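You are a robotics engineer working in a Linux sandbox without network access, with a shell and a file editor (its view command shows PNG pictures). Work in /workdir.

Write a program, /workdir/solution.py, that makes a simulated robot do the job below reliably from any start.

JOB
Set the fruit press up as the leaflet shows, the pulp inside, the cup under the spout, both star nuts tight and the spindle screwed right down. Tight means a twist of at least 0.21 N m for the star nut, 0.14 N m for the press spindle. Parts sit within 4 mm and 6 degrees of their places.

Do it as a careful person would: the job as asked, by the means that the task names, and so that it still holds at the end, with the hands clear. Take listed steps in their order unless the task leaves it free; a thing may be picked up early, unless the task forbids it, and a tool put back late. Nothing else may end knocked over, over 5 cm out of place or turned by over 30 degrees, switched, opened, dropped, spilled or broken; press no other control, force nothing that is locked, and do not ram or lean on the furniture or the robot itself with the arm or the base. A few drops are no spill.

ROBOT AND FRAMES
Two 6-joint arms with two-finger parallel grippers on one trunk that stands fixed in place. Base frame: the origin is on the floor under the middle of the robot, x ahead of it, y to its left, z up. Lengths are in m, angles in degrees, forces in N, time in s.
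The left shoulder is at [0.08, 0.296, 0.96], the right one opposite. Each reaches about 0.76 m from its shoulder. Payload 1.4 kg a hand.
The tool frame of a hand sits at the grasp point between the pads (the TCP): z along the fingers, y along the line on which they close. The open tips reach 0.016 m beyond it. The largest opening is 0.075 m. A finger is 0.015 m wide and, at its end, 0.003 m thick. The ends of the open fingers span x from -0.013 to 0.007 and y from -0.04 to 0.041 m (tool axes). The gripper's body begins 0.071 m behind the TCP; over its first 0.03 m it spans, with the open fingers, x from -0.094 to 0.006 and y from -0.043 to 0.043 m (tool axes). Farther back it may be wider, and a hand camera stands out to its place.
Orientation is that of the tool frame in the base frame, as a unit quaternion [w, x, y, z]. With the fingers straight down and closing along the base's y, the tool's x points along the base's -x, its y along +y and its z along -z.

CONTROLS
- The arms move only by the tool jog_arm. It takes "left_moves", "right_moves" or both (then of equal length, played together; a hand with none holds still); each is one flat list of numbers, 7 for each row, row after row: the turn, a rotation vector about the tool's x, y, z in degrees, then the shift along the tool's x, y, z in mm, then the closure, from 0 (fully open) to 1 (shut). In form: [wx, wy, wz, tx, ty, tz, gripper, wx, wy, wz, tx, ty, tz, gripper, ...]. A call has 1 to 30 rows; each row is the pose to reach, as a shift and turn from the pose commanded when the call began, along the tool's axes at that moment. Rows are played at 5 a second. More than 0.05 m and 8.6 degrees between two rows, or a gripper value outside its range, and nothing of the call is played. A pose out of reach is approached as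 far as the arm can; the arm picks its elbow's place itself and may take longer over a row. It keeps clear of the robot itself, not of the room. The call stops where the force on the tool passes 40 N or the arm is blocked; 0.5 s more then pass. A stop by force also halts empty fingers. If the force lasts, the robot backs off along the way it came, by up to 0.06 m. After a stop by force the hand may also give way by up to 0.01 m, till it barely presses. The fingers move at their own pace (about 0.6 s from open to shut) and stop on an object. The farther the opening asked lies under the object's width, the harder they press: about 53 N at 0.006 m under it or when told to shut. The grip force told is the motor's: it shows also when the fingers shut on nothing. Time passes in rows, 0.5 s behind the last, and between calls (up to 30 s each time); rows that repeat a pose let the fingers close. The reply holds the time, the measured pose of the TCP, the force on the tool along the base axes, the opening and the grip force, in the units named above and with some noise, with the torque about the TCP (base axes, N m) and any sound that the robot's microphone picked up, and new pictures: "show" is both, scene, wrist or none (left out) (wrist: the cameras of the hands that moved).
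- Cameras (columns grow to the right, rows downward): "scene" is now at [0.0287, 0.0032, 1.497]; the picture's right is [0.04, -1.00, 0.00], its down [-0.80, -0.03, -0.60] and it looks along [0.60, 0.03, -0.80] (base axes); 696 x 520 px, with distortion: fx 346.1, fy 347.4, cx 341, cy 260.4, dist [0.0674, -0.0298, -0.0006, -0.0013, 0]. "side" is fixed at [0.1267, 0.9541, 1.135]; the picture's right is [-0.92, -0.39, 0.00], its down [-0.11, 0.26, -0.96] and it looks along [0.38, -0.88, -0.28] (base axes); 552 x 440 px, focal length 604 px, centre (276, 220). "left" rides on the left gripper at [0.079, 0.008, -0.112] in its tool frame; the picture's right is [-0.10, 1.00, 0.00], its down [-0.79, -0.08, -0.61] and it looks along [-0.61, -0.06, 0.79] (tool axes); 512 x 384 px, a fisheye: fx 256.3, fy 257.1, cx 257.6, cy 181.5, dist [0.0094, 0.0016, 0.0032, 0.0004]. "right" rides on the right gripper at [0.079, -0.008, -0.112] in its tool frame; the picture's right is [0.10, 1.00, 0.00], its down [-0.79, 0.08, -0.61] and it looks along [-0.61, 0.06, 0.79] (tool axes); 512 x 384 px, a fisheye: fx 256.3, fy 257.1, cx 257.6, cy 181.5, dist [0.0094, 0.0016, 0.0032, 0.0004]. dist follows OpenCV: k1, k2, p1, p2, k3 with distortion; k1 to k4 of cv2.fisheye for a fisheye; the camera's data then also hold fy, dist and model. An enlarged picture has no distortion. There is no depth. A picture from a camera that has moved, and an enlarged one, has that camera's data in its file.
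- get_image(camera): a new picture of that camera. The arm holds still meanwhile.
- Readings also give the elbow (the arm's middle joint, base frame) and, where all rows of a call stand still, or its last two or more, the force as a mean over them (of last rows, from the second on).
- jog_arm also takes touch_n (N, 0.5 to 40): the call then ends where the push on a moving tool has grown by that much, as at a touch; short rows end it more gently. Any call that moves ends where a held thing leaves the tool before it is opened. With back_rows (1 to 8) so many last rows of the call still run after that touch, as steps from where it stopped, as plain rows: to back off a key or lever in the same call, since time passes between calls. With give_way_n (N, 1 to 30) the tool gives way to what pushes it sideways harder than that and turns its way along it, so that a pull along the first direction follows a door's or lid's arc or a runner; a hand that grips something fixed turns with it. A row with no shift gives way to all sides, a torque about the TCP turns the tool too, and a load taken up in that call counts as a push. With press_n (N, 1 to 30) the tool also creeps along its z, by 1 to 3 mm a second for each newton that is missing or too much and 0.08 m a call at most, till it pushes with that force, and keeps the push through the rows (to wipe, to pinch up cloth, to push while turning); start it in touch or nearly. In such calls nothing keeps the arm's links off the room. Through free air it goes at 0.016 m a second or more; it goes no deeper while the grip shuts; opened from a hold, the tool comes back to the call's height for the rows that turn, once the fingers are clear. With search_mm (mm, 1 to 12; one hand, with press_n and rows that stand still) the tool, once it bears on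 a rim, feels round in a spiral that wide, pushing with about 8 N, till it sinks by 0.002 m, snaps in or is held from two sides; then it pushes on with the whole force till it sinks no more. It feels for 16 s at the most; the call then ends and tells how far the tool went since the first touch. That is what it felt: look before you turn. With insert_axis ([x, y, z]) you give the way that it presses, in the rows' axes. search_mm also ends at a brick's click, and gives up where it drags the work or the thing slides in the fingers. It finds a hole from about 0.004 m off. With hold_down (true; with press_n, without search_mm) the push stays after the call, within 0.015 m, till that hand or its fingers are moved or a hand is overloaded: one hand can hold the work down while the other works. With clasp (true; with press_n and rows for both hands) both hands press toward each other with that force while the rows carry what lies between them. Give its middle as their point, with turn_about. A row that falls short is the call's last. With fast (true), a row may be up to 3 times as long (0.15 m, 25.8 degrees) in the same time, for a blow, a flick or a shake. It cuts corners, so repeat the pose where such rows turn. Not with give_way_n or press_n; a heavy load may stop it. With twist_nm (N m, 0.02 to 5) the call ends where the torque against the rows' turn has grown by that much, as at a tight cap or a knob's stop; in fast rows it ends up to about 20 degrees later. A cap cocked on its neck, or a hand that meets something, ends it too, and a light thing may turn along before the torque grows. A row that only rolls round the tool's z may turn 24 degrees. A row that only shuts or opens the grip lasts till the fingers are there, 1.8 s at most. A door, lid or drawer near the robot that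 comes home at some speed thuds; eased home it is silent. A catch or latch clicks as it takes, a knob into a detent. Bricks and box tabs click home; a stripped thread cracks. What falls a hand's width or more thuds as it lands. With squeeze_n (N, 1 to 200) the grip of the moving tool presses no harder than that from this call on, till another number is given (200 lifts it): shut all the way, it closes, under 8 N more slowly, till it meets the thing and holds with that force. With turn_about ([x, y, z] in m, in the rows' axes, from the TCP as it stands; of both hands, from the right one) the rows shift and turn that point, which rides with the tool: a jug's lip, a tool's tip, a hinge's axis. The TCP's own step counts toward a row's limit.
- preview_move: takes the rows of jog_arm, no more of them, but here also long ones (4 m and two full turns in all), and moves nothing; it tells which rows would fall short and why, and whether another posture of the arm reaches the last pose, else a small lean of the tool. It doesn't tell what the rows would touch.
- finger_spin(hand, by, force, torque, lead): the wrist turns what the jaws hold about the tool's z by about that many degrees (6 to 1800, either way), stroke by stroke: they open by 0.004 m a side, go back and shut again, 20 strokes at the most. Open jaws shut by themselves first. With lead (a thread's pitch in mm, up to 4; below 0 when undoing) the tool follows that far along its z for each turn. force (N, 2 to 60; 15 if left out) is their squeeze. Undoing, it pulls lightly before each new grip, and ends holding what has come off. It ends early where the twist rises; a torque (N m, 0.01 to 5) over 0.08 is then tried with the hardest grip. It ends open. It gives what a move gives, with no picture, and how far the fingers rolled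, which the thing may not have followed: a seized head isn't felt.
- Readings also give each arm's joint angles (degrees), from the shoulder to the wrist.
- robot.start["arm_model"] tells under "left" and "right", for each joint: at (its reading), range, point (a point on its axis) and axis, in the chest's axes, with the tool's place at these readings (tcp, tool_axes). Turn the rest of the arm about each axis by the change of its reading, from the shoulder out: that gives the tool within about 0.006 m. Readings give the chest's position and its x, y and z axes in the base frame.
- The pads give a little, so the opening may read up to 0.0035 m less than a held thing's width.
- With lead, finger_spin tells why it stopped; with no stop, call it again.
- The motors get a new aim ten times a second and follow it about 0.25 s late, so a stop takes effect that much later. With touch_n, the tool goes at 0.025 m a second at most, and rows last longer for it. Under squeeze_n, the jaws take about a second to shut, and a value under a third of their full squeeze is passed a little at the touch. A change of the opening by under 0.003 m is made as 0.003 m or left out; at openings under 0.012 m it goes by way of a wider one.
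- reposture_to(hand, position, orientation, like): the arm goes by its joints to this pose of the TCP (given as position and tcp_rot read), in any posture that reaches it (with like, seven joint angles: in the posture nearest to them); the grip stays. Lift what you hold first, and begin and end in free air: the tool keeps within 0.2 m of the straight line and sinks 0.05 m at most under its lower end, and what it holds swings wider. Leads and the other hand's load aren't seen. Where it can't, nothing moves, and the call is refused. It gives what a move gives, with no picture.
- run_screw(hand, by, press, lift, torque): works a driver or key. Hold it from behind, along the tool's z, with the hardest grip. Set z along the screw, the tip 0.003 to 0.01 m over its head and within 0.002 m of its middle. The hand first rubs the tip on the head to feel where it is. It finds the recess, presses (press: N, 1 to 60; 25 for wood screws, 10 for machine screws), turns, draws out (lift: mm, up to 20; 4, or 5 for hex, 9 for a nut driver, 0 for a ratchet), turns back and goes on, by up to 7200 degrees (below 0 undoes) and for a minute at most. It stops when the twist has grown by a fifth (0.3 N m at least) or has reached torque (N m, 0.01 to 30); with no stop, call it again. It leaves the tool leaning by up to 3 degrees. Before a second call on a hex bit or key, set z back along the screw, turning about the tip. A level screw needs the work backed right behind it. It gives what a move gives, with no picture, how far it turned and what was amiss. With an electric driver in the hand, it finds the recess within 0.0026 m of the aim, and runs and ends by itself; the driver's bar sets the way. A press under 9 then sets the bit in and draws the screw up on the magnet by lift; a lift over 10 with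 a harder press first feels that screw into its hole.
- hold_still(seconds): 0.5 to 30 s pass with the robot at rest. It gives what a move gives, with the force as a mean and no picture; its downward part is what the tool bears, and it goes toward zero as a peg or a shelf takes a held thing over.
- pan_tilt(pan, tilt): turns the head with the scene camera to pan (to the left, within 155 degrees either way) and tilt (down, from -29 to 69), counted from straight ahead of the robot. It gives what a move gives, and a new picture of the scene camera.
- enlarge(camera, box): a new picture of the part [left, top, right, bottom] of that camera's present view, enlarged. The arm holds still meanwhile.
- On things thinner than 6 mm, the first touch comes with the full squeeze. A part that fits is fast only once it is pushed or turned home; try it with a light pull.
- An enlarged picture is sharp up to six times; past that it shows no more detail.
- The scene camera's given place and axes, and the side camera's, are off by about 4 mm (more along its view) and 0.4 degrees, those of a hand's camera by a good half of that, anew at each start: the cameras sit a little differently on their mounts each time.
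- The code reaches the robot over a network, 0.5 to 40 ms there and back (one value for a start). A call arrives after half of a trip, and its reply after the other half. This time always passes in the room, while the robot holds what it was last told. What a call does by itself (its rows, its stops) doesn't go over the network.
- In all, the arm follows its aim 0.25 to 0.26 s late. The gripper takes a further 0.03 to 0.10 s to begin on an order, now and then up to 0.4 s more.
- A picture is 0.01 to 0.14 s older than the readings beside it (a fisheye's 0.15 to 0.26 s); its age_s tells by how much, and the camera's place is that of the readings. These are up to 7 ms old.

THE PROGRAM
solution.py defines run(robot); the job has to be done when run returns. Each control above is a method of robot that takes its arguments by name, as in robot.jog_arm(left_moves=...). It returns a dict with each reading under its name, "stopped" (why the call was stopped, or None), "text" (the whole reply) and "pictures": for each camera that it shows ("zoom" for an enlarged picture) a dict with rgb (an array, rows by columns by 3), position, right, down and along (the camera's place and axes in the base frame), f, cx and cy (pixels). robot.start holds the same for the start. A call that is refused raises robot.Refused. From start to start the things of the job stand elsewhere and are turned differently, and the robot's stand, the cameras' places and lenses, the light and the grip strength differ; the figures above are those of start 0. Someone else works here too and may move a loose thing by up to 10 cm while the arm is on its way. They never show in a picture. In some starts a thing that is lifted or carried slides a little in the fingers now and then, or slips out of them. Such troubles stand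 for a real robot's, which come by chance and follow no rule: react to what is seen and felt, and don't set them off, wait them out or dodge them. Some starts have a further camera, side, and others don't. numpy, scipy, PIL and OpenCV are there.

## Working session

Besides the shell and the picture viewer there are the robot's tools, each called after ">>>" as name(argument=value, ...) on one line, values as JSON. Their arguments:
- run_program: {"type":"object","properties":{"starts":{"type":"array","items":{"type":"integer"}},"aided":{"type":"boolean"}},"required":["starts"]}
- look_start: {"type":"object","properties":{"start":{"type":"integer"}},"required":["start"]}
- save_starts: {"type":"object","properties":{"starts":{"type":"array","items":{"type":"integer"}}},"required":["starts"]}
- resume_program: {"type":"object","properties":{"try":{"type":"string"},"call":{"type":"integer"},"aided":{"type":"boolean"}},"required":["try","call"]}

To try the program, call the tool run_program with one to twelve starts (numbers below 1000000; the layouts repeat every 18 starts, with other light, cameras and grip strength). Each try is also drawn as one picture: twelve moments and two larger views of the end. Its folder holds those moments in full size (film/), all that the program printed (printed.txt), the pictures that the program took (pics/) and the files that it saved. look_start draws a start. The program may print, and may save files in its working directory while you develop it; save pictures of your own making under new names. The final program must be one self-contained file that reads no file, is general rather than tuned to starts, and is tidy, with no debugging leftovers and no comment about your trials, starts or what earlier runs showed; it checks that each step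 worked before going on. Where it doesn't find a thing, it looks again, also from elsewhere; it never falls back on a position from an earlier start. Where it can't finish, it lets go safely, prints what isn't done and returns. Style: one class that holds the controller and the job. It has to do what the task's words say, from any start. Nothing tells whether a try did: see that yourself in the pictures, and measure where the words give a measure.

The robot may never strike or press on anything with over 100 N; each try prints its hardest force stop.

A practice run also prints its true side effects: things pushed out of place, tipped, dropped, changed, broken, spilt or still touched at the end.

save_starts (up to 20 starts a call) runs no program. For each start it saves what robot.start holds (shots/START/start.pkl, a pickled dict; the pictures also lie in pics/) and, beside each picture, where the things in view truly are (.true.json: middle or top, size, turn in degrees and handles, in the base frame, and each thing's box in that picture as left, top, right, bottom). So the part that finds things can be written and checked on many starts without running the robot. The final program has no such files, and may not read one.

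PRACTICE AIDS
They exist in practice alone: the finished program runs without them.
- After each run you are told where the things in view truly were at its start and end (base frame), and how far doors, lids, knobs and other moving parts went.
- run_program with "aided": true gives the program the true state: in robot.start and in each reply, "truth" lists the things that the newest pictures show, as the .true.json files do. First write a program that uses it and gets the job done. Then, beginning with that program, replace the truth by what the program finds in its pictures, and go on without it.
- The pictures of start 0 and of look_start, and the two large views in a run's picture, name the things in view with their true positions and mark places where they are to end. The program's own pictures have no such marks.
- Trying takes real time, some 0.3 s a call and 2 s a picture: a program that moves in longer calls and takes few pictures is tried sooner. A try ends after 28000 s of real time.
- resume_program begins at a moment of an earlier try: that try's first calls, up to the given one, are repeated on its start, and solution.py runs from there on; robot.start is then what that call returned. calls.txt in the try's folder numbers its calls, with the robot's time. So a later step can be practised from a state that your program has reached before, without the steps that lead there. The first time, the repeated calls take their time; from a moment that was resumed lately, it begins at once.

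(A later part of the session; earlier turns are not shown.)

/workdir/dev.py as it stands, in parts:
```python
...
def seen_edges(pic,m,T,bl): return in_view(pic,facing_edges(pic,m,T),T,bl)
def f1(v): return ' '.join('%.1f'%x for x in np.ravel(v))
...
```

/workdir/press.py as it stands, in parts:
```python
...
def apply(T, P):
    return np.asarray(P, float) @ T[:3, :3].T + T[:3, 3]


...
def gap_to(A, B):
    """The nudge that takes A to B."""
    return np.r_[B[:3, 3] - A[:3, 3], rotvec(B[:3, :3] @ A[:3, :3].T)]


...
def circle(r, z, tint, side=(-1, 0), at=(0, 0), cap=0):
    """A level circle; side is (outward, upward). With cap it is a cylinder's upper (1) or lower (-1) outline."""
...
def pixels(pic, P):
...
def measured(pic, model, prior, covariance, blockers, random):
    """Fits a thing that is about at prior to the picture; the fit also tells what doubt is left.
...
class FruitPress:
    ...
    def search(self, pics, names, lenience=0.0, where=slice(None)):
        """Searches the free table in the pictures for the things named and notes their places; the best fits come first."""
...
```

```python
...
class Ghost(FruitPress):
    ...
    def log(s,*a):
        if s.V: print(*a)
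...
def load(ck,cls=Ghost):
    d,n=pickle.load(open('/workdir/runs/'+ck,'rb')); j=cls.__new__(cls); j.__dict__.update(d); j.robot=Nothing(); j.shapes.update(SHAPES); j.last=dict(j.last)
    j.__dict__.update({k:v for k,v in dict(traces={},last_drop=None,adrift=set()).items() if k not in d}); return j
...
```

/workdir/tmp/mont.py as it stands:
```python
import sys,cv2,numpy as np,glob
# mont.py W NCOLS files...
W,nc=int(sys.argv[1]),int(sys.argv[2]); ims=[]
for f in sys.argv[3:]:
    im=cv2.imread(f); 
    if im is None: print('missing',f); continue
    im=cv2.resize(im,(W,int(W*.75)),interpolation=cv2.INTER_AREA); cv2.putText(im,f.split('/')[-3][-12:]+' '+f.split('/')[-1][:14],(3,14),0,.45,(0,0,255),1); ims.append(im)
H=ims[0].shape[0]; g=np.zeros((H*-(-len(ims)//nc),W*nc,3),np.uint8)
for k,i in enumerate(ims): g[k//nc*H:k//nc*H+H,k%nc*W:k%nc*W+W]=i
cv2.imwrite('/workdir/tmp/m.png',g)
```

```bash
cd /workdir; grep -n "CHOOSE stave8" runs/041_start46/log.txt; for n in $(grep -n "stave8 has caught" runs/041_start46/log.txt | cut -d: -f1); do sed -n "$((n-9)),$((n))p" runs/041_start46/log.txt | grep -v "held\|fix_aim" | cut -c1-150; echo; done; grep "CHOOSE plate" runs/041_start48/log.txt; n=$(grep -n "plate has caught" runs/041_start48/log.txt | cut -d: -f1);  sed -n "$((n-9)),$((n))p" runs/041_start48/log.txt | grep -v "held\|fix_aim" | cut -c1-150; grep "CHOOSE hoop" runs/041_start51/log.txt; n=$(grep -n "hoop is not seen" runs/041_start51/log.txt | cut -d: -f1);  sed -n "$((n-14)),$((n+12))p" runs/041_start51/log.txt | grep -v "held\|fix_aim" | cut -c1-150
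```

```text
264:[338 645s] CHOOSE stave8 -> slot1 left tilt 36 w 9 drop 0 via (0, 28, 36) effort 0.8 at 274.6 230.2
341:[430 809s] CHOOSE stave8 -> slot1 right tilt 30 w 9 drop 0 via (0, 28, 36) effort 0.9 at 432.9 -59.1
[362 696s]   measure stave8 0.65/0.59 -0.3 0.3 -0.1 0.0 0.0 -0.0
[362 696s]   measure stave8 0.89/0.81 -3.3 3.7 2.8 2.4 2.3 -0.0
[364 700s]   glide 0.1 1.0 -7.4 err 1.0 -1.1 1.4 -0.2 -0.3 -0.0 F 0.4 -1.8 5.6 
[366 701s]   base left True share 0.61 moved 0.2 0.7 -0.4 0.0 -0.0 0.0 | base 0.0 0.1 -0.1 -0.0
[366 701s]   measure stave8 0.89/0.81 -0.2 0.3 -0.2 0.2 0.2 0.0
[371 709s]   settle True 5 0.6 -1.4 1.9 -0.0 -0.2 -0.0 -> 0.6 -0.9 2.2 0.2 -0.3 -0.5
[372 711s]   glide -0.3 1.1 -11.2 err 4.3 -5.7 10.1 -1.0 -1.1 -0.4 F 1.1 -1.8 9.5 
PRINT Trying again: the stave8 has caught on something. 

[389 747s]   base left True share 0.74 moved 0.5 0.3 0.0 0.0 -0.0 0.0 | base 0.1 0.0 -0.1 0.0
[389 747s]   measure stave8 0.89/0.81 -0.2 0.0 0.2 -0.3 -0.2 -0.0
[391 751s]   glide 0.9 -0.7 -4.4 err -0.5 1.5 1.2 0.4 0.2 -0.1 F 1.0 0.4 6.5 
[393 752s]   base left True share 0.67 moved 0.3 0.3 0.0 0.0 -0.0 0.0 | base 0.1 0.0 -0.0 0.0
[393 752s]   measure stave8 0.86/0.80 -0.1 -0.1 -0.1 0.1 0.1 0.0
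[394 754s]   settle True 1 -0.9 1.1 1.1 0.5 0.3 -0.1 -> -0.6 0.8 1.4 0.3 0.2 0.0
[395 756s]   glide 0.3 -0.3 -10.5 err 4.7 -6.1 9.7 -1.2 -1.0 -0.3 F 1.7 -2.8 10.3 
PRINT Trying again: the stave8 has caught on something. 

[511 950s] CHOOSE plate -> seat right tilt 30 w 25.5 drop 0 via (0, 0, 54) effort 1.0 at 339.7 -155.1
[534 991s]   measure plate 0.89/0.79 0.2 0.3 -0.4 0.3 -0.3 0.0
[535 994s]   glide 0.2 -0.3 -30.4 err -0.3 0.1 0.2 0.1 -0.0 0.1 F 0.2 0.4 2.6 
[537 996s]   rest 2 -0.0 0.1 -0.1 0.1 0.0 0.0 q 42.5 36.3 71.1 39.7 -4.6 5.4
[538 996s]   base right True share 0.54 moved -0.3 -0.4 -0.3 0.0 -0.0 -0.0 | base -0.1 -0.2 0.0 -0.0
[538 996s]   measure plate 0.89/0.79 0.2 0.1 0.0 0.1 -0.2 -0.0
[539 998s]   glide 0.1 -0.4 -9.0 err -0.8 -0.8 1.5 -0.1 0.1 -0.1 F -3.6 -2.3 2.5 
[540 1001s]   glide 0.8 0.7 -31.0 err 9.8 10.6 22.8 2.6 -2.5 0.2 F 3.3 2.7 11.7 
PRINT Trying again: the plate has caught on something. 
[578 1003s] CHOOSE hoop -> seat right tilt 48 w 15.5 drop 7 via (0, 0, 30) effort 1.7 at 646.8 -194.6
[641 1098s] CHOOSE hoop -> seat left tilt 54 w 15.5 drop 7 via (0, 0, 30) effort 1.5 at 631.8 -1.7
[605 1057s]   rest 2 -0.0 0.1 -0.4 0.2 0.0 -0.0 q 27.9 65.3 29.4 49.8 19.9 -22.2
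[606 1057s]   base right True share 0.66 moved 0.5 0.1 0.7 0.0 -0.0 0.0 | base 0.2 0.2 -0.1 0.0
[606 1057s]   measure hoop 0.31/0.34 0.1 0.1 -0.3 -0.1 0.3 0.2
[606 1057s]   measure hoop 0.39/0.41 -0.6 -0.7 5.1 -7.5 7.5 1.5
[610 1064s]   settle True 4 -9.2 -2.6 -11.9 -1.1 2.3 -0.2 -> 0.3 0.2 -1.5 0.2 0.3 -1.6
[611 1065s]   glide -1.1 -1.4 -7.4 err -0.3 -0.8 1.2 0.1 0.2 -0.3 F 11.5 6.5 -0.5 
[621 1076s]   rest 8 -0.0 -0.1 -0.1 0.1 0.0 -0.0 q 26.9 60.6 32.7 48.6 20.2 -22.8
[622 1076s]   base right True share 0.55 moved 0.2 0.2 0.3 0.0 -0.0 0.0 | base 0.1 0.1 0.0 0.0
[622 1076s]   measure hoop 0.40/0.40 -0.8 0.1 2.1 1.1 -0.0 -0.0
[622 1076s]   measure hoop 0.45/0.45 -5.2 -0.1 3.8 -2.4 -3.9 0.0
[622 1076s]   measure hoop 0.41/0.41 -5.2 -1.6 1.9 2.2 -1.8 0.0
[622 1076s]   sight right hoop False
[622 1076s] SITS hoop False -0.1 -0.1 0.0 target
PRINT Trying again: the hoop is not seen in its place. 
[627 1087s]   base scene True share 0.82 moved -0.6 0.0 0.1 0.0 -0.0 -0.0 | base -0.5 -0.0 -0.0 -0.0
[629 1088s]   base scene True share 0.84 moved -0.1 -0.0 0.0 0.0 -0.0 -0.0 | base -0.0 -0.0 0.0 -0.0
[630 1088s]   measure hoop 0.39/0.39 -0.0 -1.7 -0.2 -0.1 -0.7 0.0
[630 1088s]   measure hoop 0.77/0.77 -4.0 -1.7 -1.7 2.1 -11.3 0.0
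[630 1088s]   sight scene hoop True
[631 1088s]   measure hoop 0.00/0.00 0.0 0.0 0.0 0.0 0.0 -0.0
[631 1088s]   measure hoop 0.00/0.00 0.0 0.0 0.0 0.0 0.0 -0.0
[631 1088s]   measure hoop 0.04/0.08 -0.2 44.4 -0.1 -0.0 -0.0 0.0
[631 1088s]   sight scene hoop False
[641 1098s]   measure hoop 0.38/0.38 0.1 -0.8 1.7 -0.6 -3.1 0.0
```

```bash
cd /workdir/tmp && R=../runs; ls $R/041_start48/fit/*.jpg | awk -F/ '$5+0>536 && $5+0<560' | tr '\n' ' '; python mont.py 460 4 $R/041_start41/fit/0376.jpg $R/041_start41/fit/0383.jpg $R/041_start41/fit/0400.jpg $R/041_start46/fit/0366.jpg $R/041_start46/fit/0393.jpg $R/041_start48/fit/0538.jpg $R/041_start51/fit/0606.jpg $R/041_start51/fit/0622.jpg
```

```text
../runs/041_start48/fit/0538.jpg ../runs/041_start48/fit/0546.jpg ../runs/041_start48/fit/0550.jpg ../runs/041_start48/fit/0554.jpg ../runs/041_start48/fit/0557.jpg 
```

View /workdir/tmp/m.png

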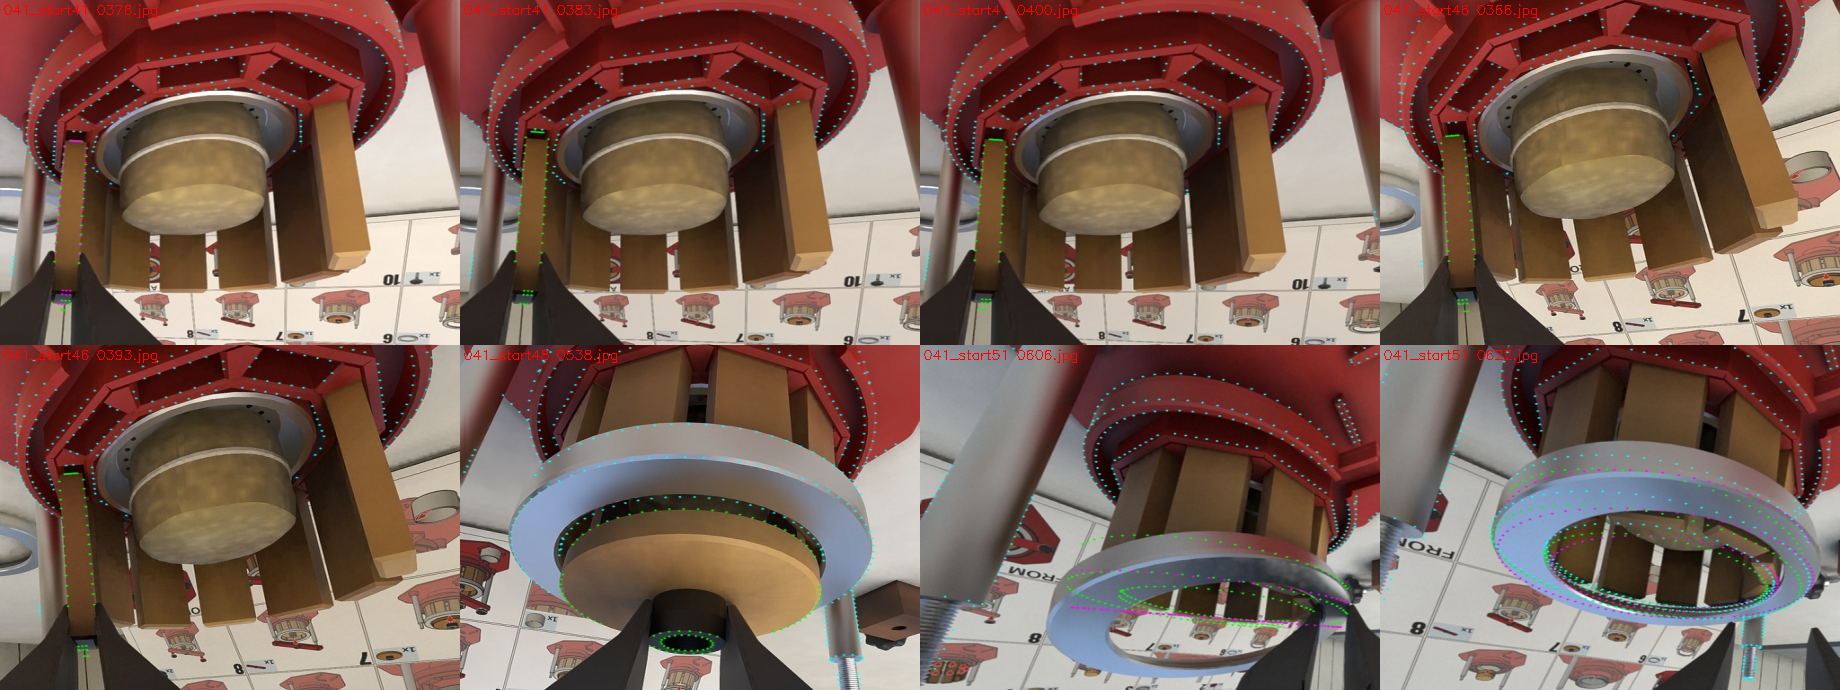

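```bash
cd /workdir; for f in runs/0[34]*/log.txt; do grep -n -B4 -A0 "slipped out" $f | grep -v "fix_aim" | tail -3 | cut -c1-130 | sed "s|^|${f:5:11} |"; done | head -40; cd tmp; cat > hp.py <<'EOF'
from ghost import *
import glob,re
# in-hand fits that stayed poor
for run in sorted(glob.glob('/workdir/runs/041*')+glob.glob('/workdir/runs/031*')):
    L=open(run+'/log.txt').read().split('\n')
    for a,b in zip(L,L[1:]):
        m=re.search(r'\[(\d+) .*measure (\S+) (\S+)/',a)
        if m and ' held ' in b and float(m[3])<0.55+(.2 if m[2]=='parcel' else 0): print(run[-11:],m[1],m[2],m[3],end=' | ')
EOF
python hp.py
```

```text
031_start18 551-[657 1181s]   close 1 gap 29.8 37.9
031_start18 552-[658 1181s]   !! stopped in row 6 (left hand): the held thing left the tool; the commanded pose is now the measured one []
031_start18 554:PRINT Trying again: the beam slipped out of the fingers. 
031_start28 599-PRINT Trying again: the press is not where it was. 
031_start28 600-[793 1652s]   !! stopped in row 11 (right hand): the held thing left the tool; the commanded pose is now the measured one []
031_start28 602:PRINT Trying again: the nut1 slipped out of the fingers. 
031_start34 466-[575 1072s]   close 1 gap 25.2 33.4
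031_start34 467-[576 1072s]   !! stopped in row 6 (right hand): the held thing left the tool; the commanded pose is now the measured one []
031_start34 469:PRINT Trying again: the plate slipped out of the fingers. 
031_start40 344-[434 917s]   close 1 gap 15.7 32.8
031_start40 345-[436 919s]   !! stopped in row 7 (right hand): the held thing left the tool; the commanded pose is now the measured one []
031_start40 347:PRINT Trying again: the hoop slipped out of the fingers. 
041_start39 1022-[1363 2659s]   close 1 gap 50.5 15.7
041_start39 1023-[1364 2659s]   !! stopped in row 6 (right hand): the held thing left the tool; the commanded pose is now the measured one []
041_start39 1025:PRINT Trying again: the cup slipped out of the fingers. 
041_start60 726-[939 1955s]   close 1 gap 52.9 35.6
041_start60 727-[940 1955s]   !! stopped in row 7 (left hand): the held thing left the tool; the commanded pose is now the measured one []
041_start60 729:PRINT Trying again: the spindle slipped out of the fingers. 
031_start40 986 cup 0.51 | 041_start51 602 hoop 0.40 | 041_start51 606 hoop 0.39 | 041_start58 554 beam 0.51 | 041_start58 558 beam 0.52 | 041_start58 561 beam 0.48 | 
```

```bash
cd /workdir/tmp; sed -n '/CHOOSE hoop/,+16p' ../runs/041_start51/log.txt | head -18 | cut -c1-140; cat > hp2.py <<'EOF'
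from ghost import *
ims=[]
for f in sys.argv[1:]:
    pic,tag,model,(prior,cov),T,bl=pickle.load(open('/workdir/runs/'+f,'rb')); pic=dict(pic); rnd=np.random.default_rng(0)
    for k in (1,4,9):
        t0=time.process_time(); r=measured(pic,model,prior,cov*k,bl,rnd); print(f,k,'%.2f/%.2f'%(r['share'],r['merit']),f1(gap_to(prior,r['frame'])/U1),'sd',f1(np.sqrt(np.diag(cov*k))/U1))
    im=pic['rgb'][:,:,::-1].copy()
    for u in pixels(pic,apply(r['frame'],seen_edges(pic,model,r['frame'],bl)[:,:3])): cv2.circle(im,(int(u[0]),int(u[1])),1,(0,255,0),-1)
    ims.append(im)
cv2.imwrite('m.png',np.hstack(ims))
EOF
timeout 100 python hp2.py 041_start51/fit/0602_hoop.pkl 041_start51/fit/0606_hoop.pkl 041_start58/fit/0561_beam.pkl
```

```text
[578 1003s] CHOOSE hoop -> seat right tilt 48 w 15.5 drop 7 via (0, 0, 30) effort 1.7 at 646.8 -194.6
[581 1012s]   fix_aim set()
[583 1019s]   fix_aim set()
[586 1022s]   rest 3 0.0 0.3 -0.5 0.3 0.1 -0.0 q 2.4 59.6 62.6 40.2 46.5 -66.6
[587 1022s]   measure hoop 0.76/0.76 0.8 -1.9 -1.0 0.2 0.0 -0.0
[587 1022s]   looked 
[588 1024s]   glide 0.8 -1.2 -30.4 err -0.7 0.0 -1.3 -0.1 0.5 -0.0 F -1.7 0.8 3.1 
[589 1026s]   glide 0.7 -0.0 -11.9 err 0.3 0.2 1.2 -0.0 -0.3 0.0 F 0.3 -0.5 3.1 
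[590 1028s]   settle True 1 0.4 0.2 1.2 -0.0 -0.3 0.0 -> 0.5 -0.5 0.7 -0.3 0.0 -0.4
[591 1029s]   close 1 gap 15.9 34.2
[595 1040s]   fix_aim set()
[597 1041s]   measure hoop 0.65/0.62 -0.4 -0.9 -0.3 3.3 -3.9 -0.7
[597 1041s]   measure hoop 0.63/0.60 -0.4 -1.0 -0.3 3.4 -4.0 -0.7
[597 1041s]   held 0.5 0.6 0.9 0.8 0.5 0.7 
[599 1049s]   fix_aim set()
[601 1051s]   rest 2 0.0 0.3 -0.6 0.3 0.0 -0.1 q 28.5 70.9 21.7 56.0 20.4 -22.7
[602 1051s]   base right True share 0.68 moved 0.7 -0.7 0.5 0.0 -0.0 -0.0 | base 0.4 0.0 -0.2 0.0
[641 1098s] CHOOSE hoop -> seat left tilt 54 w 15.5 drop 7 via (0, 0, 30) effort 1.5 at 631.8 -1.7
041_start51/fit/0602_hoop.pkl 1 0.39/0.44 -0.9 -1.5 6.7 -7.5 6.9 1.3 sd 1.9 2.9 5.6 8.3 5.9 2.0
041_start51/fit/0602_hoop.pkl 4 0.38/0.43 -3.0 -3.7 7.5 -7.7 6.9 0.2 sd 3.8 5.8 11.2 16.7 11.8 4.0
041_start51/fit/0602_hoop.pkl 9 0.37/0.42 -0.9 -1.3 6.7 -7.4 7.1 1.4 sd 5.7 8.6 16.8 25.0 17.7 6.0
041_start51/fit/0606_hoop.pkl 1 0.38/0.41 0.6 1.6 -6.0 4.4 -2.8 0.1 sd 2.0 2.9 5.6 8.3 6.0 2.0
041_start51/fit/0606_hoop.pkl 4 0.38/0.40 -2.6 -1.4 6.0 -4.6 8.1 1.5 sd 4.0 5.8 11.2 16.5 12.1 4.1
041_start51/fit/0606_hoop.pkl 9 0.36/0.38 -1.9 -1.9 4.9 -7.1 6.7 0.7 sd 6.0 8.7 16.8 24.8 18.1 6.1
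041_start58/fit/0561_beam.pkl 1 0.52/0.52 -0.1 -0.3 -8.2 -5.2 0.3 0.0 sd 0.6 2.5 5.2 10.0 1.0 0.9
041_start58/fit/0561_beam.pkl 4 0.48/0.48 -0.1 -1.1 -8.1 -5.3 0.2 0.0 sd 1.2 4.9 10.5 20.0 1.9 1.7
041_start58/fit/0561_beam.pkl 9 0.48/0.48 0.3 1.0 0.2 0.2 -0.3 -0.2 sd 1.8 7.4 15.7 30.0 2.9 2.6
```

View /workdir/tmp/m.png

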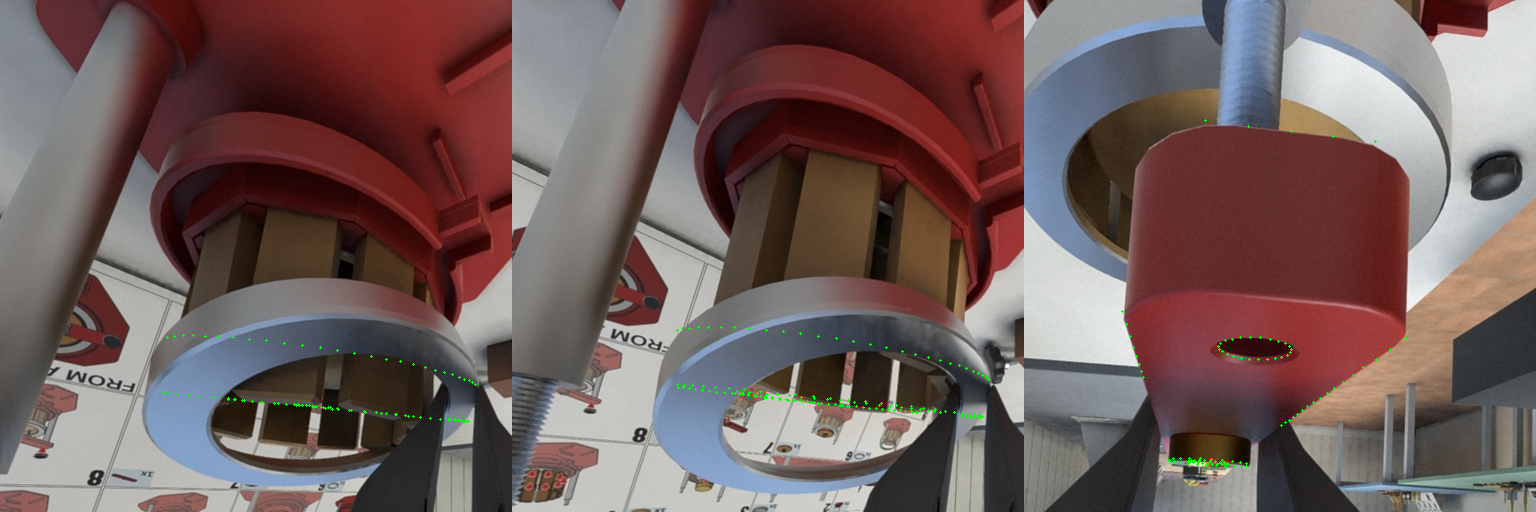

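```bash
cd /workdir && ls && wc -l src/*.py press.py && cat solution.py && cat build.sh
```

```text
__pycache__
build.sh
dev.py
dev2.py
devlib.py
old
pics
press.py
runs
shots
solution.py
src
start0
tmp
   112 src/a_frames.py
   159 src/b_shapes.py
   113 src/b_z_arm.py
   215 src/c_parts.py
   294 src/d_pictures.py
   393 src/f_core.py
   235 src/g_see.py
   132 src/h_plan.py
   237 src/i_handle.py
   107 src/j_screw.py
   135 src/k_job.py
  2132 press.py
  4264 total
import sys; sys.path.insert(0,'/workdir')
from dev import *
def run(robot): go_on(boot(robot,Dev,None,11000))
#!/bin/bash
cd /workdir; cat src/[a-z]_*.py > press.py
```

```bash
cd /workdir && cat src/a_frames.py src/b_shapes.py src/b_z_arm.py
```

```text
"""Sets up the fruit press as its leaflet shows.

The parts are found by colour and measured by fitting their edges to the pictures. The press base serves as
the landmark on which both arms and all cameras are calibrated. Grips and paths are chosen for reach and clearance.
"""
import functools
import itertools
import math

import cv2
import numpy as np
from scipy.spatial.transform import Rotation

MM = 0.001
UP = np.array([0.0, 0.0, 1.0])


# ---------------------------------------------------------------- frames

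def frame(p=(0, 0, 0), R=None):
    T = np.eye(4)
    T[:3, 3] = p
    if R is not None:
        T[:3, :3] = R
    return T


def rot(w):
    return cv2.Rodrigues(np.asarray(w, float))[0]


def rotvec(R):
    return Rotation.from_matrix(R[:3, :3]).as_rotvec()


def turns(axis, a):
    """Rotations by the angles a (radians) about one of the three axes."""
    R = np.zeros(np.shape(a) + (3, 3))
    i, j = (axis + 1) % 3, (axis + 2) % 3
    R[..., axis, axis] = 1
    R[..., i, i] = R[..., j, j] = np.cos(a)
    R[..., j, i] = np.sin(a)
    R[..., i, j] = -np.sin(a)
    return R


def spun(axis, deg):
    return frame(R=turns(axis, math.radians(deg)))


def flat(x, y, z, yaw=0.0):
    return frame((x, y, z)) @ spun(2, yaw)


def shift(x=0.0, y=0.0, z=0.0):
    """A frame shifted by so many millimetres."""
    return frame(np.array([x, y, z]) * MM)


def raised(T, mm):
    return shift(z=mm) @ T


def inv(T):
    return frame(-T[:3, :3].T @ T[:3, 3], T[:3, :3].T)


def apply(T, P):
    return np.asarray(P, float) @ T[:3, :3].T + T[:3, 3]


def nudged(T, x):
    """T shifted by x[:3] and turned about its own origin by x[3:], both in the outer axes."""
    return frame(T[:3, 3] + x[:3], rot(x[3:]) @ T[:3, :3])


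def gap_to(A, B):
    """The nudge that takes A to B."""
    return np.r_[B[:3, 3] - A[:3, 3], rotvec(B[:3, :3] @ A[:3, :3].T)]


def unit(v):
    v = np.asarray(v, float)
    return v / np.maximum(np.linalg.norm(v, axis=-1, keepdims=True), 1e-12)


def norm(v):
    return float(np.linalg.norm(v))


def heading(v):
    return math.degrees(math.atan2(v[1], v[0]))


def wrap(deg, period=360.0):
    return (deg + period / 2) % period - period / 2


def lean(T):
    return math.degrees(math.acos(min(1.0, max(-1.0, T[2, 2]))))


def spread(mm, deg):
    """A nudge from one value or three for the shift and for the turn."""
    return np.r_[np.ones(3) * mm * MM, np.radians(np.ones(3) * deg)]


def doubt(mm, deg, T=np.eye(4), lever=(0, 0, 0)):
    """The covariance of a nudge, from standard deviations along the axes of T, for a frame that lies lever from the pivot."""
    A = np.kron(np.eye(2), T[:3, :3]) * spread(mm, deg)
    A[:3] += np.cross(A[3:].T, lever).T
    return A @ A.T


# ---------------------------------------------------------------- shapes (drawn in mm)

ANY, LIGHT, RED, DARK, WOOD, BROWN, GREY, SHADE = range(8)
TINTS = np.array([[0, 0, 0], [.6, .2, .2], [1, -.5, -.5], [-.33, -.33, -.33], [.1, .9, -1], [-.2, -.4, -.4], [-.5, -.3, -.1],
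                  [0, 0, 0]], np.float32)
# How far a colour seen (column) stands for the colour expected (row).
LIKENESS = np.eye(8)
LIKENESS[BROWN, [WOOD, DARK]], LIKENESS[WOOD, BROWN], LIKENESS[DARK, GREY], LIKENESS[GREY, DARK] = 0.6, 0.5, 0.3, 0.3
LIKENESS[SHADE, [GREY, DARK, BROWN]] = 1, 0.9, 0.9


def edge_rows(P, tangent, side, tint, faces=None):
    """Edge samples: place, tangent, the side with more of the tint, the tint, and two face normals.

    An edge with face normals counts only where it is an outline, with just one of the two faces in view.
    """
    columns = (np.asarray(P) * MM, tangent, side, [tint]) + (faces or (np.zeros(3), np.zeros(3)))
    return np.hstack([np.broadcast_to(c, (len(P), np.shape(c)[-1])) for c in columns])


def line(a, b, side, tint, faces=None, step=4.0):
    a, b = np.array(a, float), np.array(b, float)
    n = max(2, round(norm(b - a) / step))
    return edge_rows(a + (b - a) * ((np.arange(n) + 0.5) / n)[:, None], unit(b - a), unit(side), tint, faces)


def sides(corners, z):
    """Ends and outward normal of each side of a level polygon whose corners run anticlockwise."""
    C = np.c_[np.array(corners, float), np.full(len(corners), z)]
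    return [(a, b, np.cross(unit(b - a), UP)) for a, b in zip(C, np.roll(C, -1, 0))]


def outline(corners, z, tint, inward=1, trim=1.5):
    return np.vstack([line(a + trim * unit(b - a), b - trim * unit(b - a), -inward * n, tint) for a, b, n in sides(corners, z)])


def slab(corners, z0, z1, tint, trim=1.5, step=4.0):
    """The outline edges of an upright prism."""
    out = []
    for z, cap in ((z0, -UP), (z1, UP)):
        out += [line(a + trim * unit(b - a), b - trim * unit(b - a), -n - cap, tint, (n, cap), step) for a, b, n in sides(corners, z)]
    walls = sides(corners, z0)
    if z1 - z0 > 4 * trim:
        out += [line(b + trim * UP, b + (z1 - z0 - trim) * UP, -n - m, tint, (n, m), step)
                for (_, b, n), (_, _, m) in zip(walls, walls[1:] + walls[:1])]
    return np.vstack(out)


def around(r, z, at=(0, 0), n=12):
    a = np.arange(n) * 2 * math.pi / n
    return np.c_[at[0] + r * np.cos(a), at[1] + r * np.sin(a), np.full(n, z)]


def circle(r, z, tint, side=(-1, 0), at=(0, 0), cap=0):
    """A level circle; side is (outward, upward). With cap it is a cylinder's upper (1) or lower (-1) outline."""
    n = int(np.clip(1.6 * r, 24, 90))
    out = around(1, 0, n=n)
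    if cap:
        return edge_rows(around(r, z, at, n), np.cross(UP, out), -out - cap * UP, tint, (out, cap * UP))
    return edge_rows(around(r, z, at, n), np.cross(UP, out), out * side[0] + UP * side[1], tint)


def oblong(x0, x1, y0, y1):
    return [(x0, y0), (x1, y0), (x1, y1), (x0, y1)]


def decagon(apothem):
    return around(apothem / math.cos(math.pi / 10), 0, n=10)[:, :2]


def points(xs, ys, zs):
    return np.array(list(itertools.product(xs, ys, zs)), float)


def tube(r, z0, z1, bore=0.0, at=(0, 0)):
    return "tube", np.array([at[0], at[1], bore, r, z0, z1]) * MM


def prism(corners, z0, z1):
    walls = [np.r_[n, n @ a * MM] for a, _, n in sides(corners, 0)]
    return "hull", np.vstack(walls + [[0, 0, 1, z1 * MM], [0, 0, -1, -z0 * MM]])


def shape(edges=(), barrels=(), solids=(), inside=(), outside=(), period=0, radius=0, rough=0.6, phases=(0,)):
    """A thing's model.

    barrels are upright cylinders (x, y, r, z0, z1, tint), whose outlines depend on the view; inside lists
    (colour, points) that the thing covers and outside points just clear of it; period is the turn after which it
    is the same to hold (0 if it is round), radius bounds it from its origin, rough tells how far it may miss the
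    thing, and phases are the turns at which a fit has to begin if it is round but for its lobes.
    """
    return {"edges": np.vstack([np.zeros((0, 16)), *edges]), "barrels": list(barrels), "solids": list(solids),
            "inside": [(c, np.vstack(P) * MM) for c, *P in inside], "outside": np.vstack([np.zeros((0, 3)), *outside]) * MM,
            "period": period, "radius": radius * MM, "rough": rough * MM, "phases": phases}


def joined(model, parts):
    """The model with the edges and solids of parts (model, frame) that sit level on it."""
    edges, solids = [model["edges"]], list(model["solids"])
    for part, T in parts:
        E = part["edges"].copy()
        for first in (0, 3, 6, 10, 13):
            E[:, first:first + 3] = E[:, first:first + 3] @ T[:3, :3].T + T[:3, 3] * (first == 0)
        edges.append(E)
        for kind, s in part["solids"]:
            if kind == "hull":
                solids.append((kind, np.c_[s[:, :3] @ T[:3, :3].T, s[:, 3] + s[:, :3] @ T[:3, :3].T @ T[:3, 3]]))
            else:
                solids.append((kind, np.r_[apply(T, [*s[:2], 0])[:2], s[2:4], s[4:] + T[2, 3]]))
    return dict(model, edges=np.vstack(edges), solids=solids)


def edges_from(model, eye):
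    out = [model["edges"]]
    for x, y, r, z0, z1, tint in model["barrels"]:
        d = eye[:2] / MM - (x, y)
        half = math.degrees(math.acos(min(1.0, r / max(norm(d), 1e-6))))
        for s in (1, -1):
            e = spun(2, heading(d) + s * half)[:3, 0]
            out.append(line(e * r + [x, y, z0], e * r + [x, y, z1], -e, tint, step=3))
    return np.vstack(out)


def hidden(solids, P, eye, skin=0.4 * MM):
    """Which of the points P lie behind one of the solids, each shrunk by skin, as seen from eye."""
    D = eye - P
    out = np.zeros(len(P), bool)
    for kind, s in solids:
        if kind == "hull":
            rate = D @ s[:, :3].T
            t = (s[:, 3] - skin - P @ s[:, :3].T) / np.where(np.abs(rate) < 1e-9, 1e-9, rate)
            enter = np.where(rate <= -1e-9, t, 0).max(1).clip(0)
            out |= enter < np.where(rate > -1e-9, t, 1).min(1).clip(None, 1)
        else:
            dz = np.where(np.abs(D[:, 2]) < 1e-9, 1e-9, D[:, 2])
            ta, tb = (s[4] + skin - P[:, 2]) / dz, (s[5] - skin - P[:, 2]) / dz
            t0, t1 = np.minimum(ta, tb).clip(0), np.maximum(ta, tb).clip(None, 1)
            q, d = P[:, :2] - s[:2], D[:, :2]
            tm = np.clip(-(q * d).sum(1) / ((d * d).sum(1) + 1e-12), t0, np.maximum(t0, t1))
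            r0, r1, rm = (np.hypot(*(q + d * t[:, None]).T) for t in (t0, t1, tm))
            out |= (t0 < t1) & (rm < s[3] - skin) & (np.maximum(r0, r1) > s[2] + skin)
    return out


def distance(solids, P):
    """Distance from the points P to the nearest of the solids, negative inside."""
    out = np.full(len(P), np.inf)
    for kind, s in solids:
        if kind == "hull":
            d = (P @ s[:, :3].T - s[:, 3]).max(1)
        else:
            r = np.hypot(P[:, 0] - s[0], P[:, 1] - s[1])
            across = np.maximum(r - s[3], s[2] - r) if s[2] else r - s[3]
            along = np.maximum(s[4] - P[:, 2], P[:, 2] - s[5])
            d = np.hypot(across.clip(0), along.clip(0)) + np.maximum(across, along).clip(None, 0)
        out = np.minimum(out, d)
    return out


# ---------------------------------------------------------------- arm geometry

HANDS = ("left", "right")
SIDE = {"left": 1, "right": -1}
UPPER_ARM, FOREARM, WRIST = 0.264, math.hypot(0.245, 0.06), 0.074
FOREARM_KINK = math.atan2(0.06, 0.245)
TCP_FROM_WRIST = np.array([0.044, 0.0, 0.1663])
TOOL_AXES = np.array([[0.0, 0, 1], [0, 1, 0], [-1, 0, 0]])
JOINT_LOW = np.radians([-148, -88, 22, -88, -88, -118])
JOINT_HIGH = np.radians([148, 118, 175, 88, 88, 118])
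JOINT_STEP = np.array([6.0, 4, 4.5, 6, 7, 8])
JOINT_STIFFNESS = np.array([80.0, 80, 80, 10, 10, 10])
# A joint trails its aim by so much at the usual lever on which it bears the hand, and by more for each metre of lever beyond that.
JOINT_FRICTION = np.radians([0.33, 1.15, 0.96, 0.86, 0.65, 0.56])
USUAL_LEVER = np.array([0, 0.4, 0.33, 0.06, 0.02, 0])
FRICTION_GROWTH = np.radians([0, 3.1, 2.7, 4.0, 5.5, 0])
HAND_MIDDLE = np.array([-0.04, 0, -0.1])
JOINT_SCATTER = np.radians([0.08, 0.2, 0.25, 0.2, 0.13, 0.13])


def chain(shoulder, q):
    """Tool frames for joint angles q (..., 6), with a point on each joint's axis and its direction."""
    q = np.asarray(q, float)
    R1 = turns(2, q[..., 0])
    fore = q[..., 1] + q[..., 2] - math.pi / 2
    R4 = R1 @ turns(1, fore + q[..., 3])
    R5 = R4 @ turns(2, q[..., 4])
    p2 = shoulder + 0.02 * R1[..., 0]
    p3 = p2 + UPPER_ARM * (R1 @ turns(1, q[..., 1]))[..., 2]
    p4 = p3 + FOREARM * (R1 @ turns(1, fore - FOREARM_KINK))[..., 0]
    p5 = p4 + WRIST * R4[..., 0]
    T = np.zeros(q.shape[:-1] + (4, 4))
    T[..., :3, :3] = R5 @ turns(0, q[..., 5]) @ TOOL_AXES
    T[..., :3, 3] = p5 + T[..., :3, :3] @ TCP_FROM_WRIST
    T[..., 3, 3] = 1
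    points = np.stack([p2 * 0 + shoulder, p2, p3, p4, p5, p5], -2)
    return T, points, np.stack([R1[..., 2], R1[..., 1], R1[..., 1], R1[..., 1], R4[..., 2], R5[..., 0]], -2)


def joints_for(shoulder, T):
    """Joint angles that bring the tool to the frames T (..., 4, 4); a frame out of reach straightens the elbow."""
    w = T[..., :3, 3] - T[..., :3, :3] @ TCP_FROM_WRIST - shoulder
    q1 = np.arctan2(w[..., 1], w[..., 0])
    M = turns(2, -q1) @ T[..., :3, :3] @ TOOL_AXES.T
    pitch = np.arctan2(-M[..., 2, 0], M[..., 0, 0])
    r = np.hypot(w[..., 0], w[..., 1]) - 0.02 - WRIST * np.cos(pitch)
    z = w[..., 2] + WRIST * np.sin(pitch)
    bend = np.arccos(np.clip((r * r + z * z - UPPER_ARM ** 2 - FOREARM ** 2) / (2 * UPPER_ARM * FOREARM), -1, 1))
    q2 = np.arctan2(r, z) - np.arctan2(FOREARM * np.sin(bend), UPPER_ARM + FOREARM * np.cos(bend))
    q3 = bend + FOREARM_KINK
    q4 = (pitch - q2 - q3 + 1.5 * math.pi) % (2 * math.pi) - math.pi
    return np.stack([q1, q2, q3, q4, np.arcsin(M[..., 1, 0].clip(-1, 1)), np.arctan2(-M[..., 1, 2], M[..., 1, 1])], -1)


def joint_room(q):
    """Degrees left to the nearest joint limit."""
    return np.degrees(np.minimum(q - JOINT_LOW, JOINT_HIGH - q).min(-1))


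def hand_frame(p, yaw, tilt=0.0):
    """The tool at p with level jaws, its fingers tilted from straight down toward the heading yaw."""
    return frame(p) @ spun(2, yaw) @ spun(1, 180 - tilt)


def jacobian(shoulder, q, point):
    """How a point that rides with the tool is nudged by each joint."""
    _, P, axes = chain(shoulder, q)
    return np.vstack([np.cross(axes, point - P).T, axes.T])


# ---------------------------------------------------------------- the gripper (tool frame, mm)

FULL_OPENING = 75.0
# Along a finger: z, the x of its two edges, its thickness.
FINGER = np.array([[16, -8, 4, 3], [8, -13, 6, 5], [0, -17, 6, 7.5], [-20, -30, 6, 15], [-40, -46, 6, 23], [-58, -70, 6, 27], [-71, -94, 6, 27]])


@functools.lru_cache(maxsize=None)
def hand_spheres(side, opening):
    """Spheres (x, y, z, radius) in metres that cover the hand; those away from the fingertips include a margin."""
    out = []
    for z in (16, 12, 8, 4, 0, -5, -10, -16, -23, -31, -40, -49, -58, -66):
        x0, x1, thickness = (np.interp(-z, -FINGER[:, 0], FINGER[:, k]) for k in (1, 2, 3))
        r = min(thickness / 2, 7.0)
        for x in np.linspace(x0 + r, x1 - r, math.ceil((x1 - x0) / (1.2 * r + 2))):
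            out += [(x, s * (opening / 2 + y), z, r + max(0, -z - 30) / 12) for s in (1, -1) for y in {r, thickness - r}]
    out += [(x, y, -81, 16) for x in np.linspace(-83, -5, 6) for y in np.linspace(-32, 32, 5)]
    out += [(-44, 0, z, 36) for z in (-115, -140, -165)] + [(-80, 0, -112, 20)]
    out += [(x, 8 * side, -122, 11) for x in range(0, 80, 12)] + [(86, 8 * side, -121, 19)]
    return np.array(out) * MM


def hand_solids(opening):
    """The fingers and the gripper's body, as they hide things from a camera."""
    solids = [prism(oblong(-94, 6, -70, 70), -190, -62)]
    for s, (near, far) in itertools.product((1, -1), ((0, 2), (2, 4), (4, 6))):
        (z0, x0, _, t0), (z1, x1, _, t1) = FINGER[near], FINGER[far]
        back, outer = unit([z1 - z0, 0, x0 - x1]), unit([0, s * (z0 - z1), t1 - t0])
        planes = [[0, 0, 1, z0], [0, 0, -1, -z1], [1, 0, 0, 6], [0, -s, 0, -opening / 2], [*back, back @ [x0, 0, z0]],
                  [*outer, outer @ [0, s * (opening / 2 + t0), z0]]]
        solids.append(("hull", np.array(planes) * [1, 1, 1, MM]))
    return solids


def arm_spheres(shoulder, Q, spheres):
    """For each posture in Q the centres of the hand's spheres, the wrist's and the forearm's, and their radii."""
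    T, P, axes = chain(shoulder, Q)
    links = [P[:, 4] + 0.07 * axes[:, 4], P[:, 4] + 0.035 * axes[:, 4], (P[:, 3] + P[:, 4]) / 2]
    links += [P[:, 3] + t * (P[:, 2] - P[:, 3]) for t in (0, 0.2, 0.4)]
    centres = np.einsum("qij,nj->qni", T[:, :3, :3], spheres[:, :3]) + T[:, None, :3, 3]
    return np.concatenate([centres, np.stack(links, 1)], 1), np.r_[spheres[:, 3], np.full(len(links), 0.05)]
```

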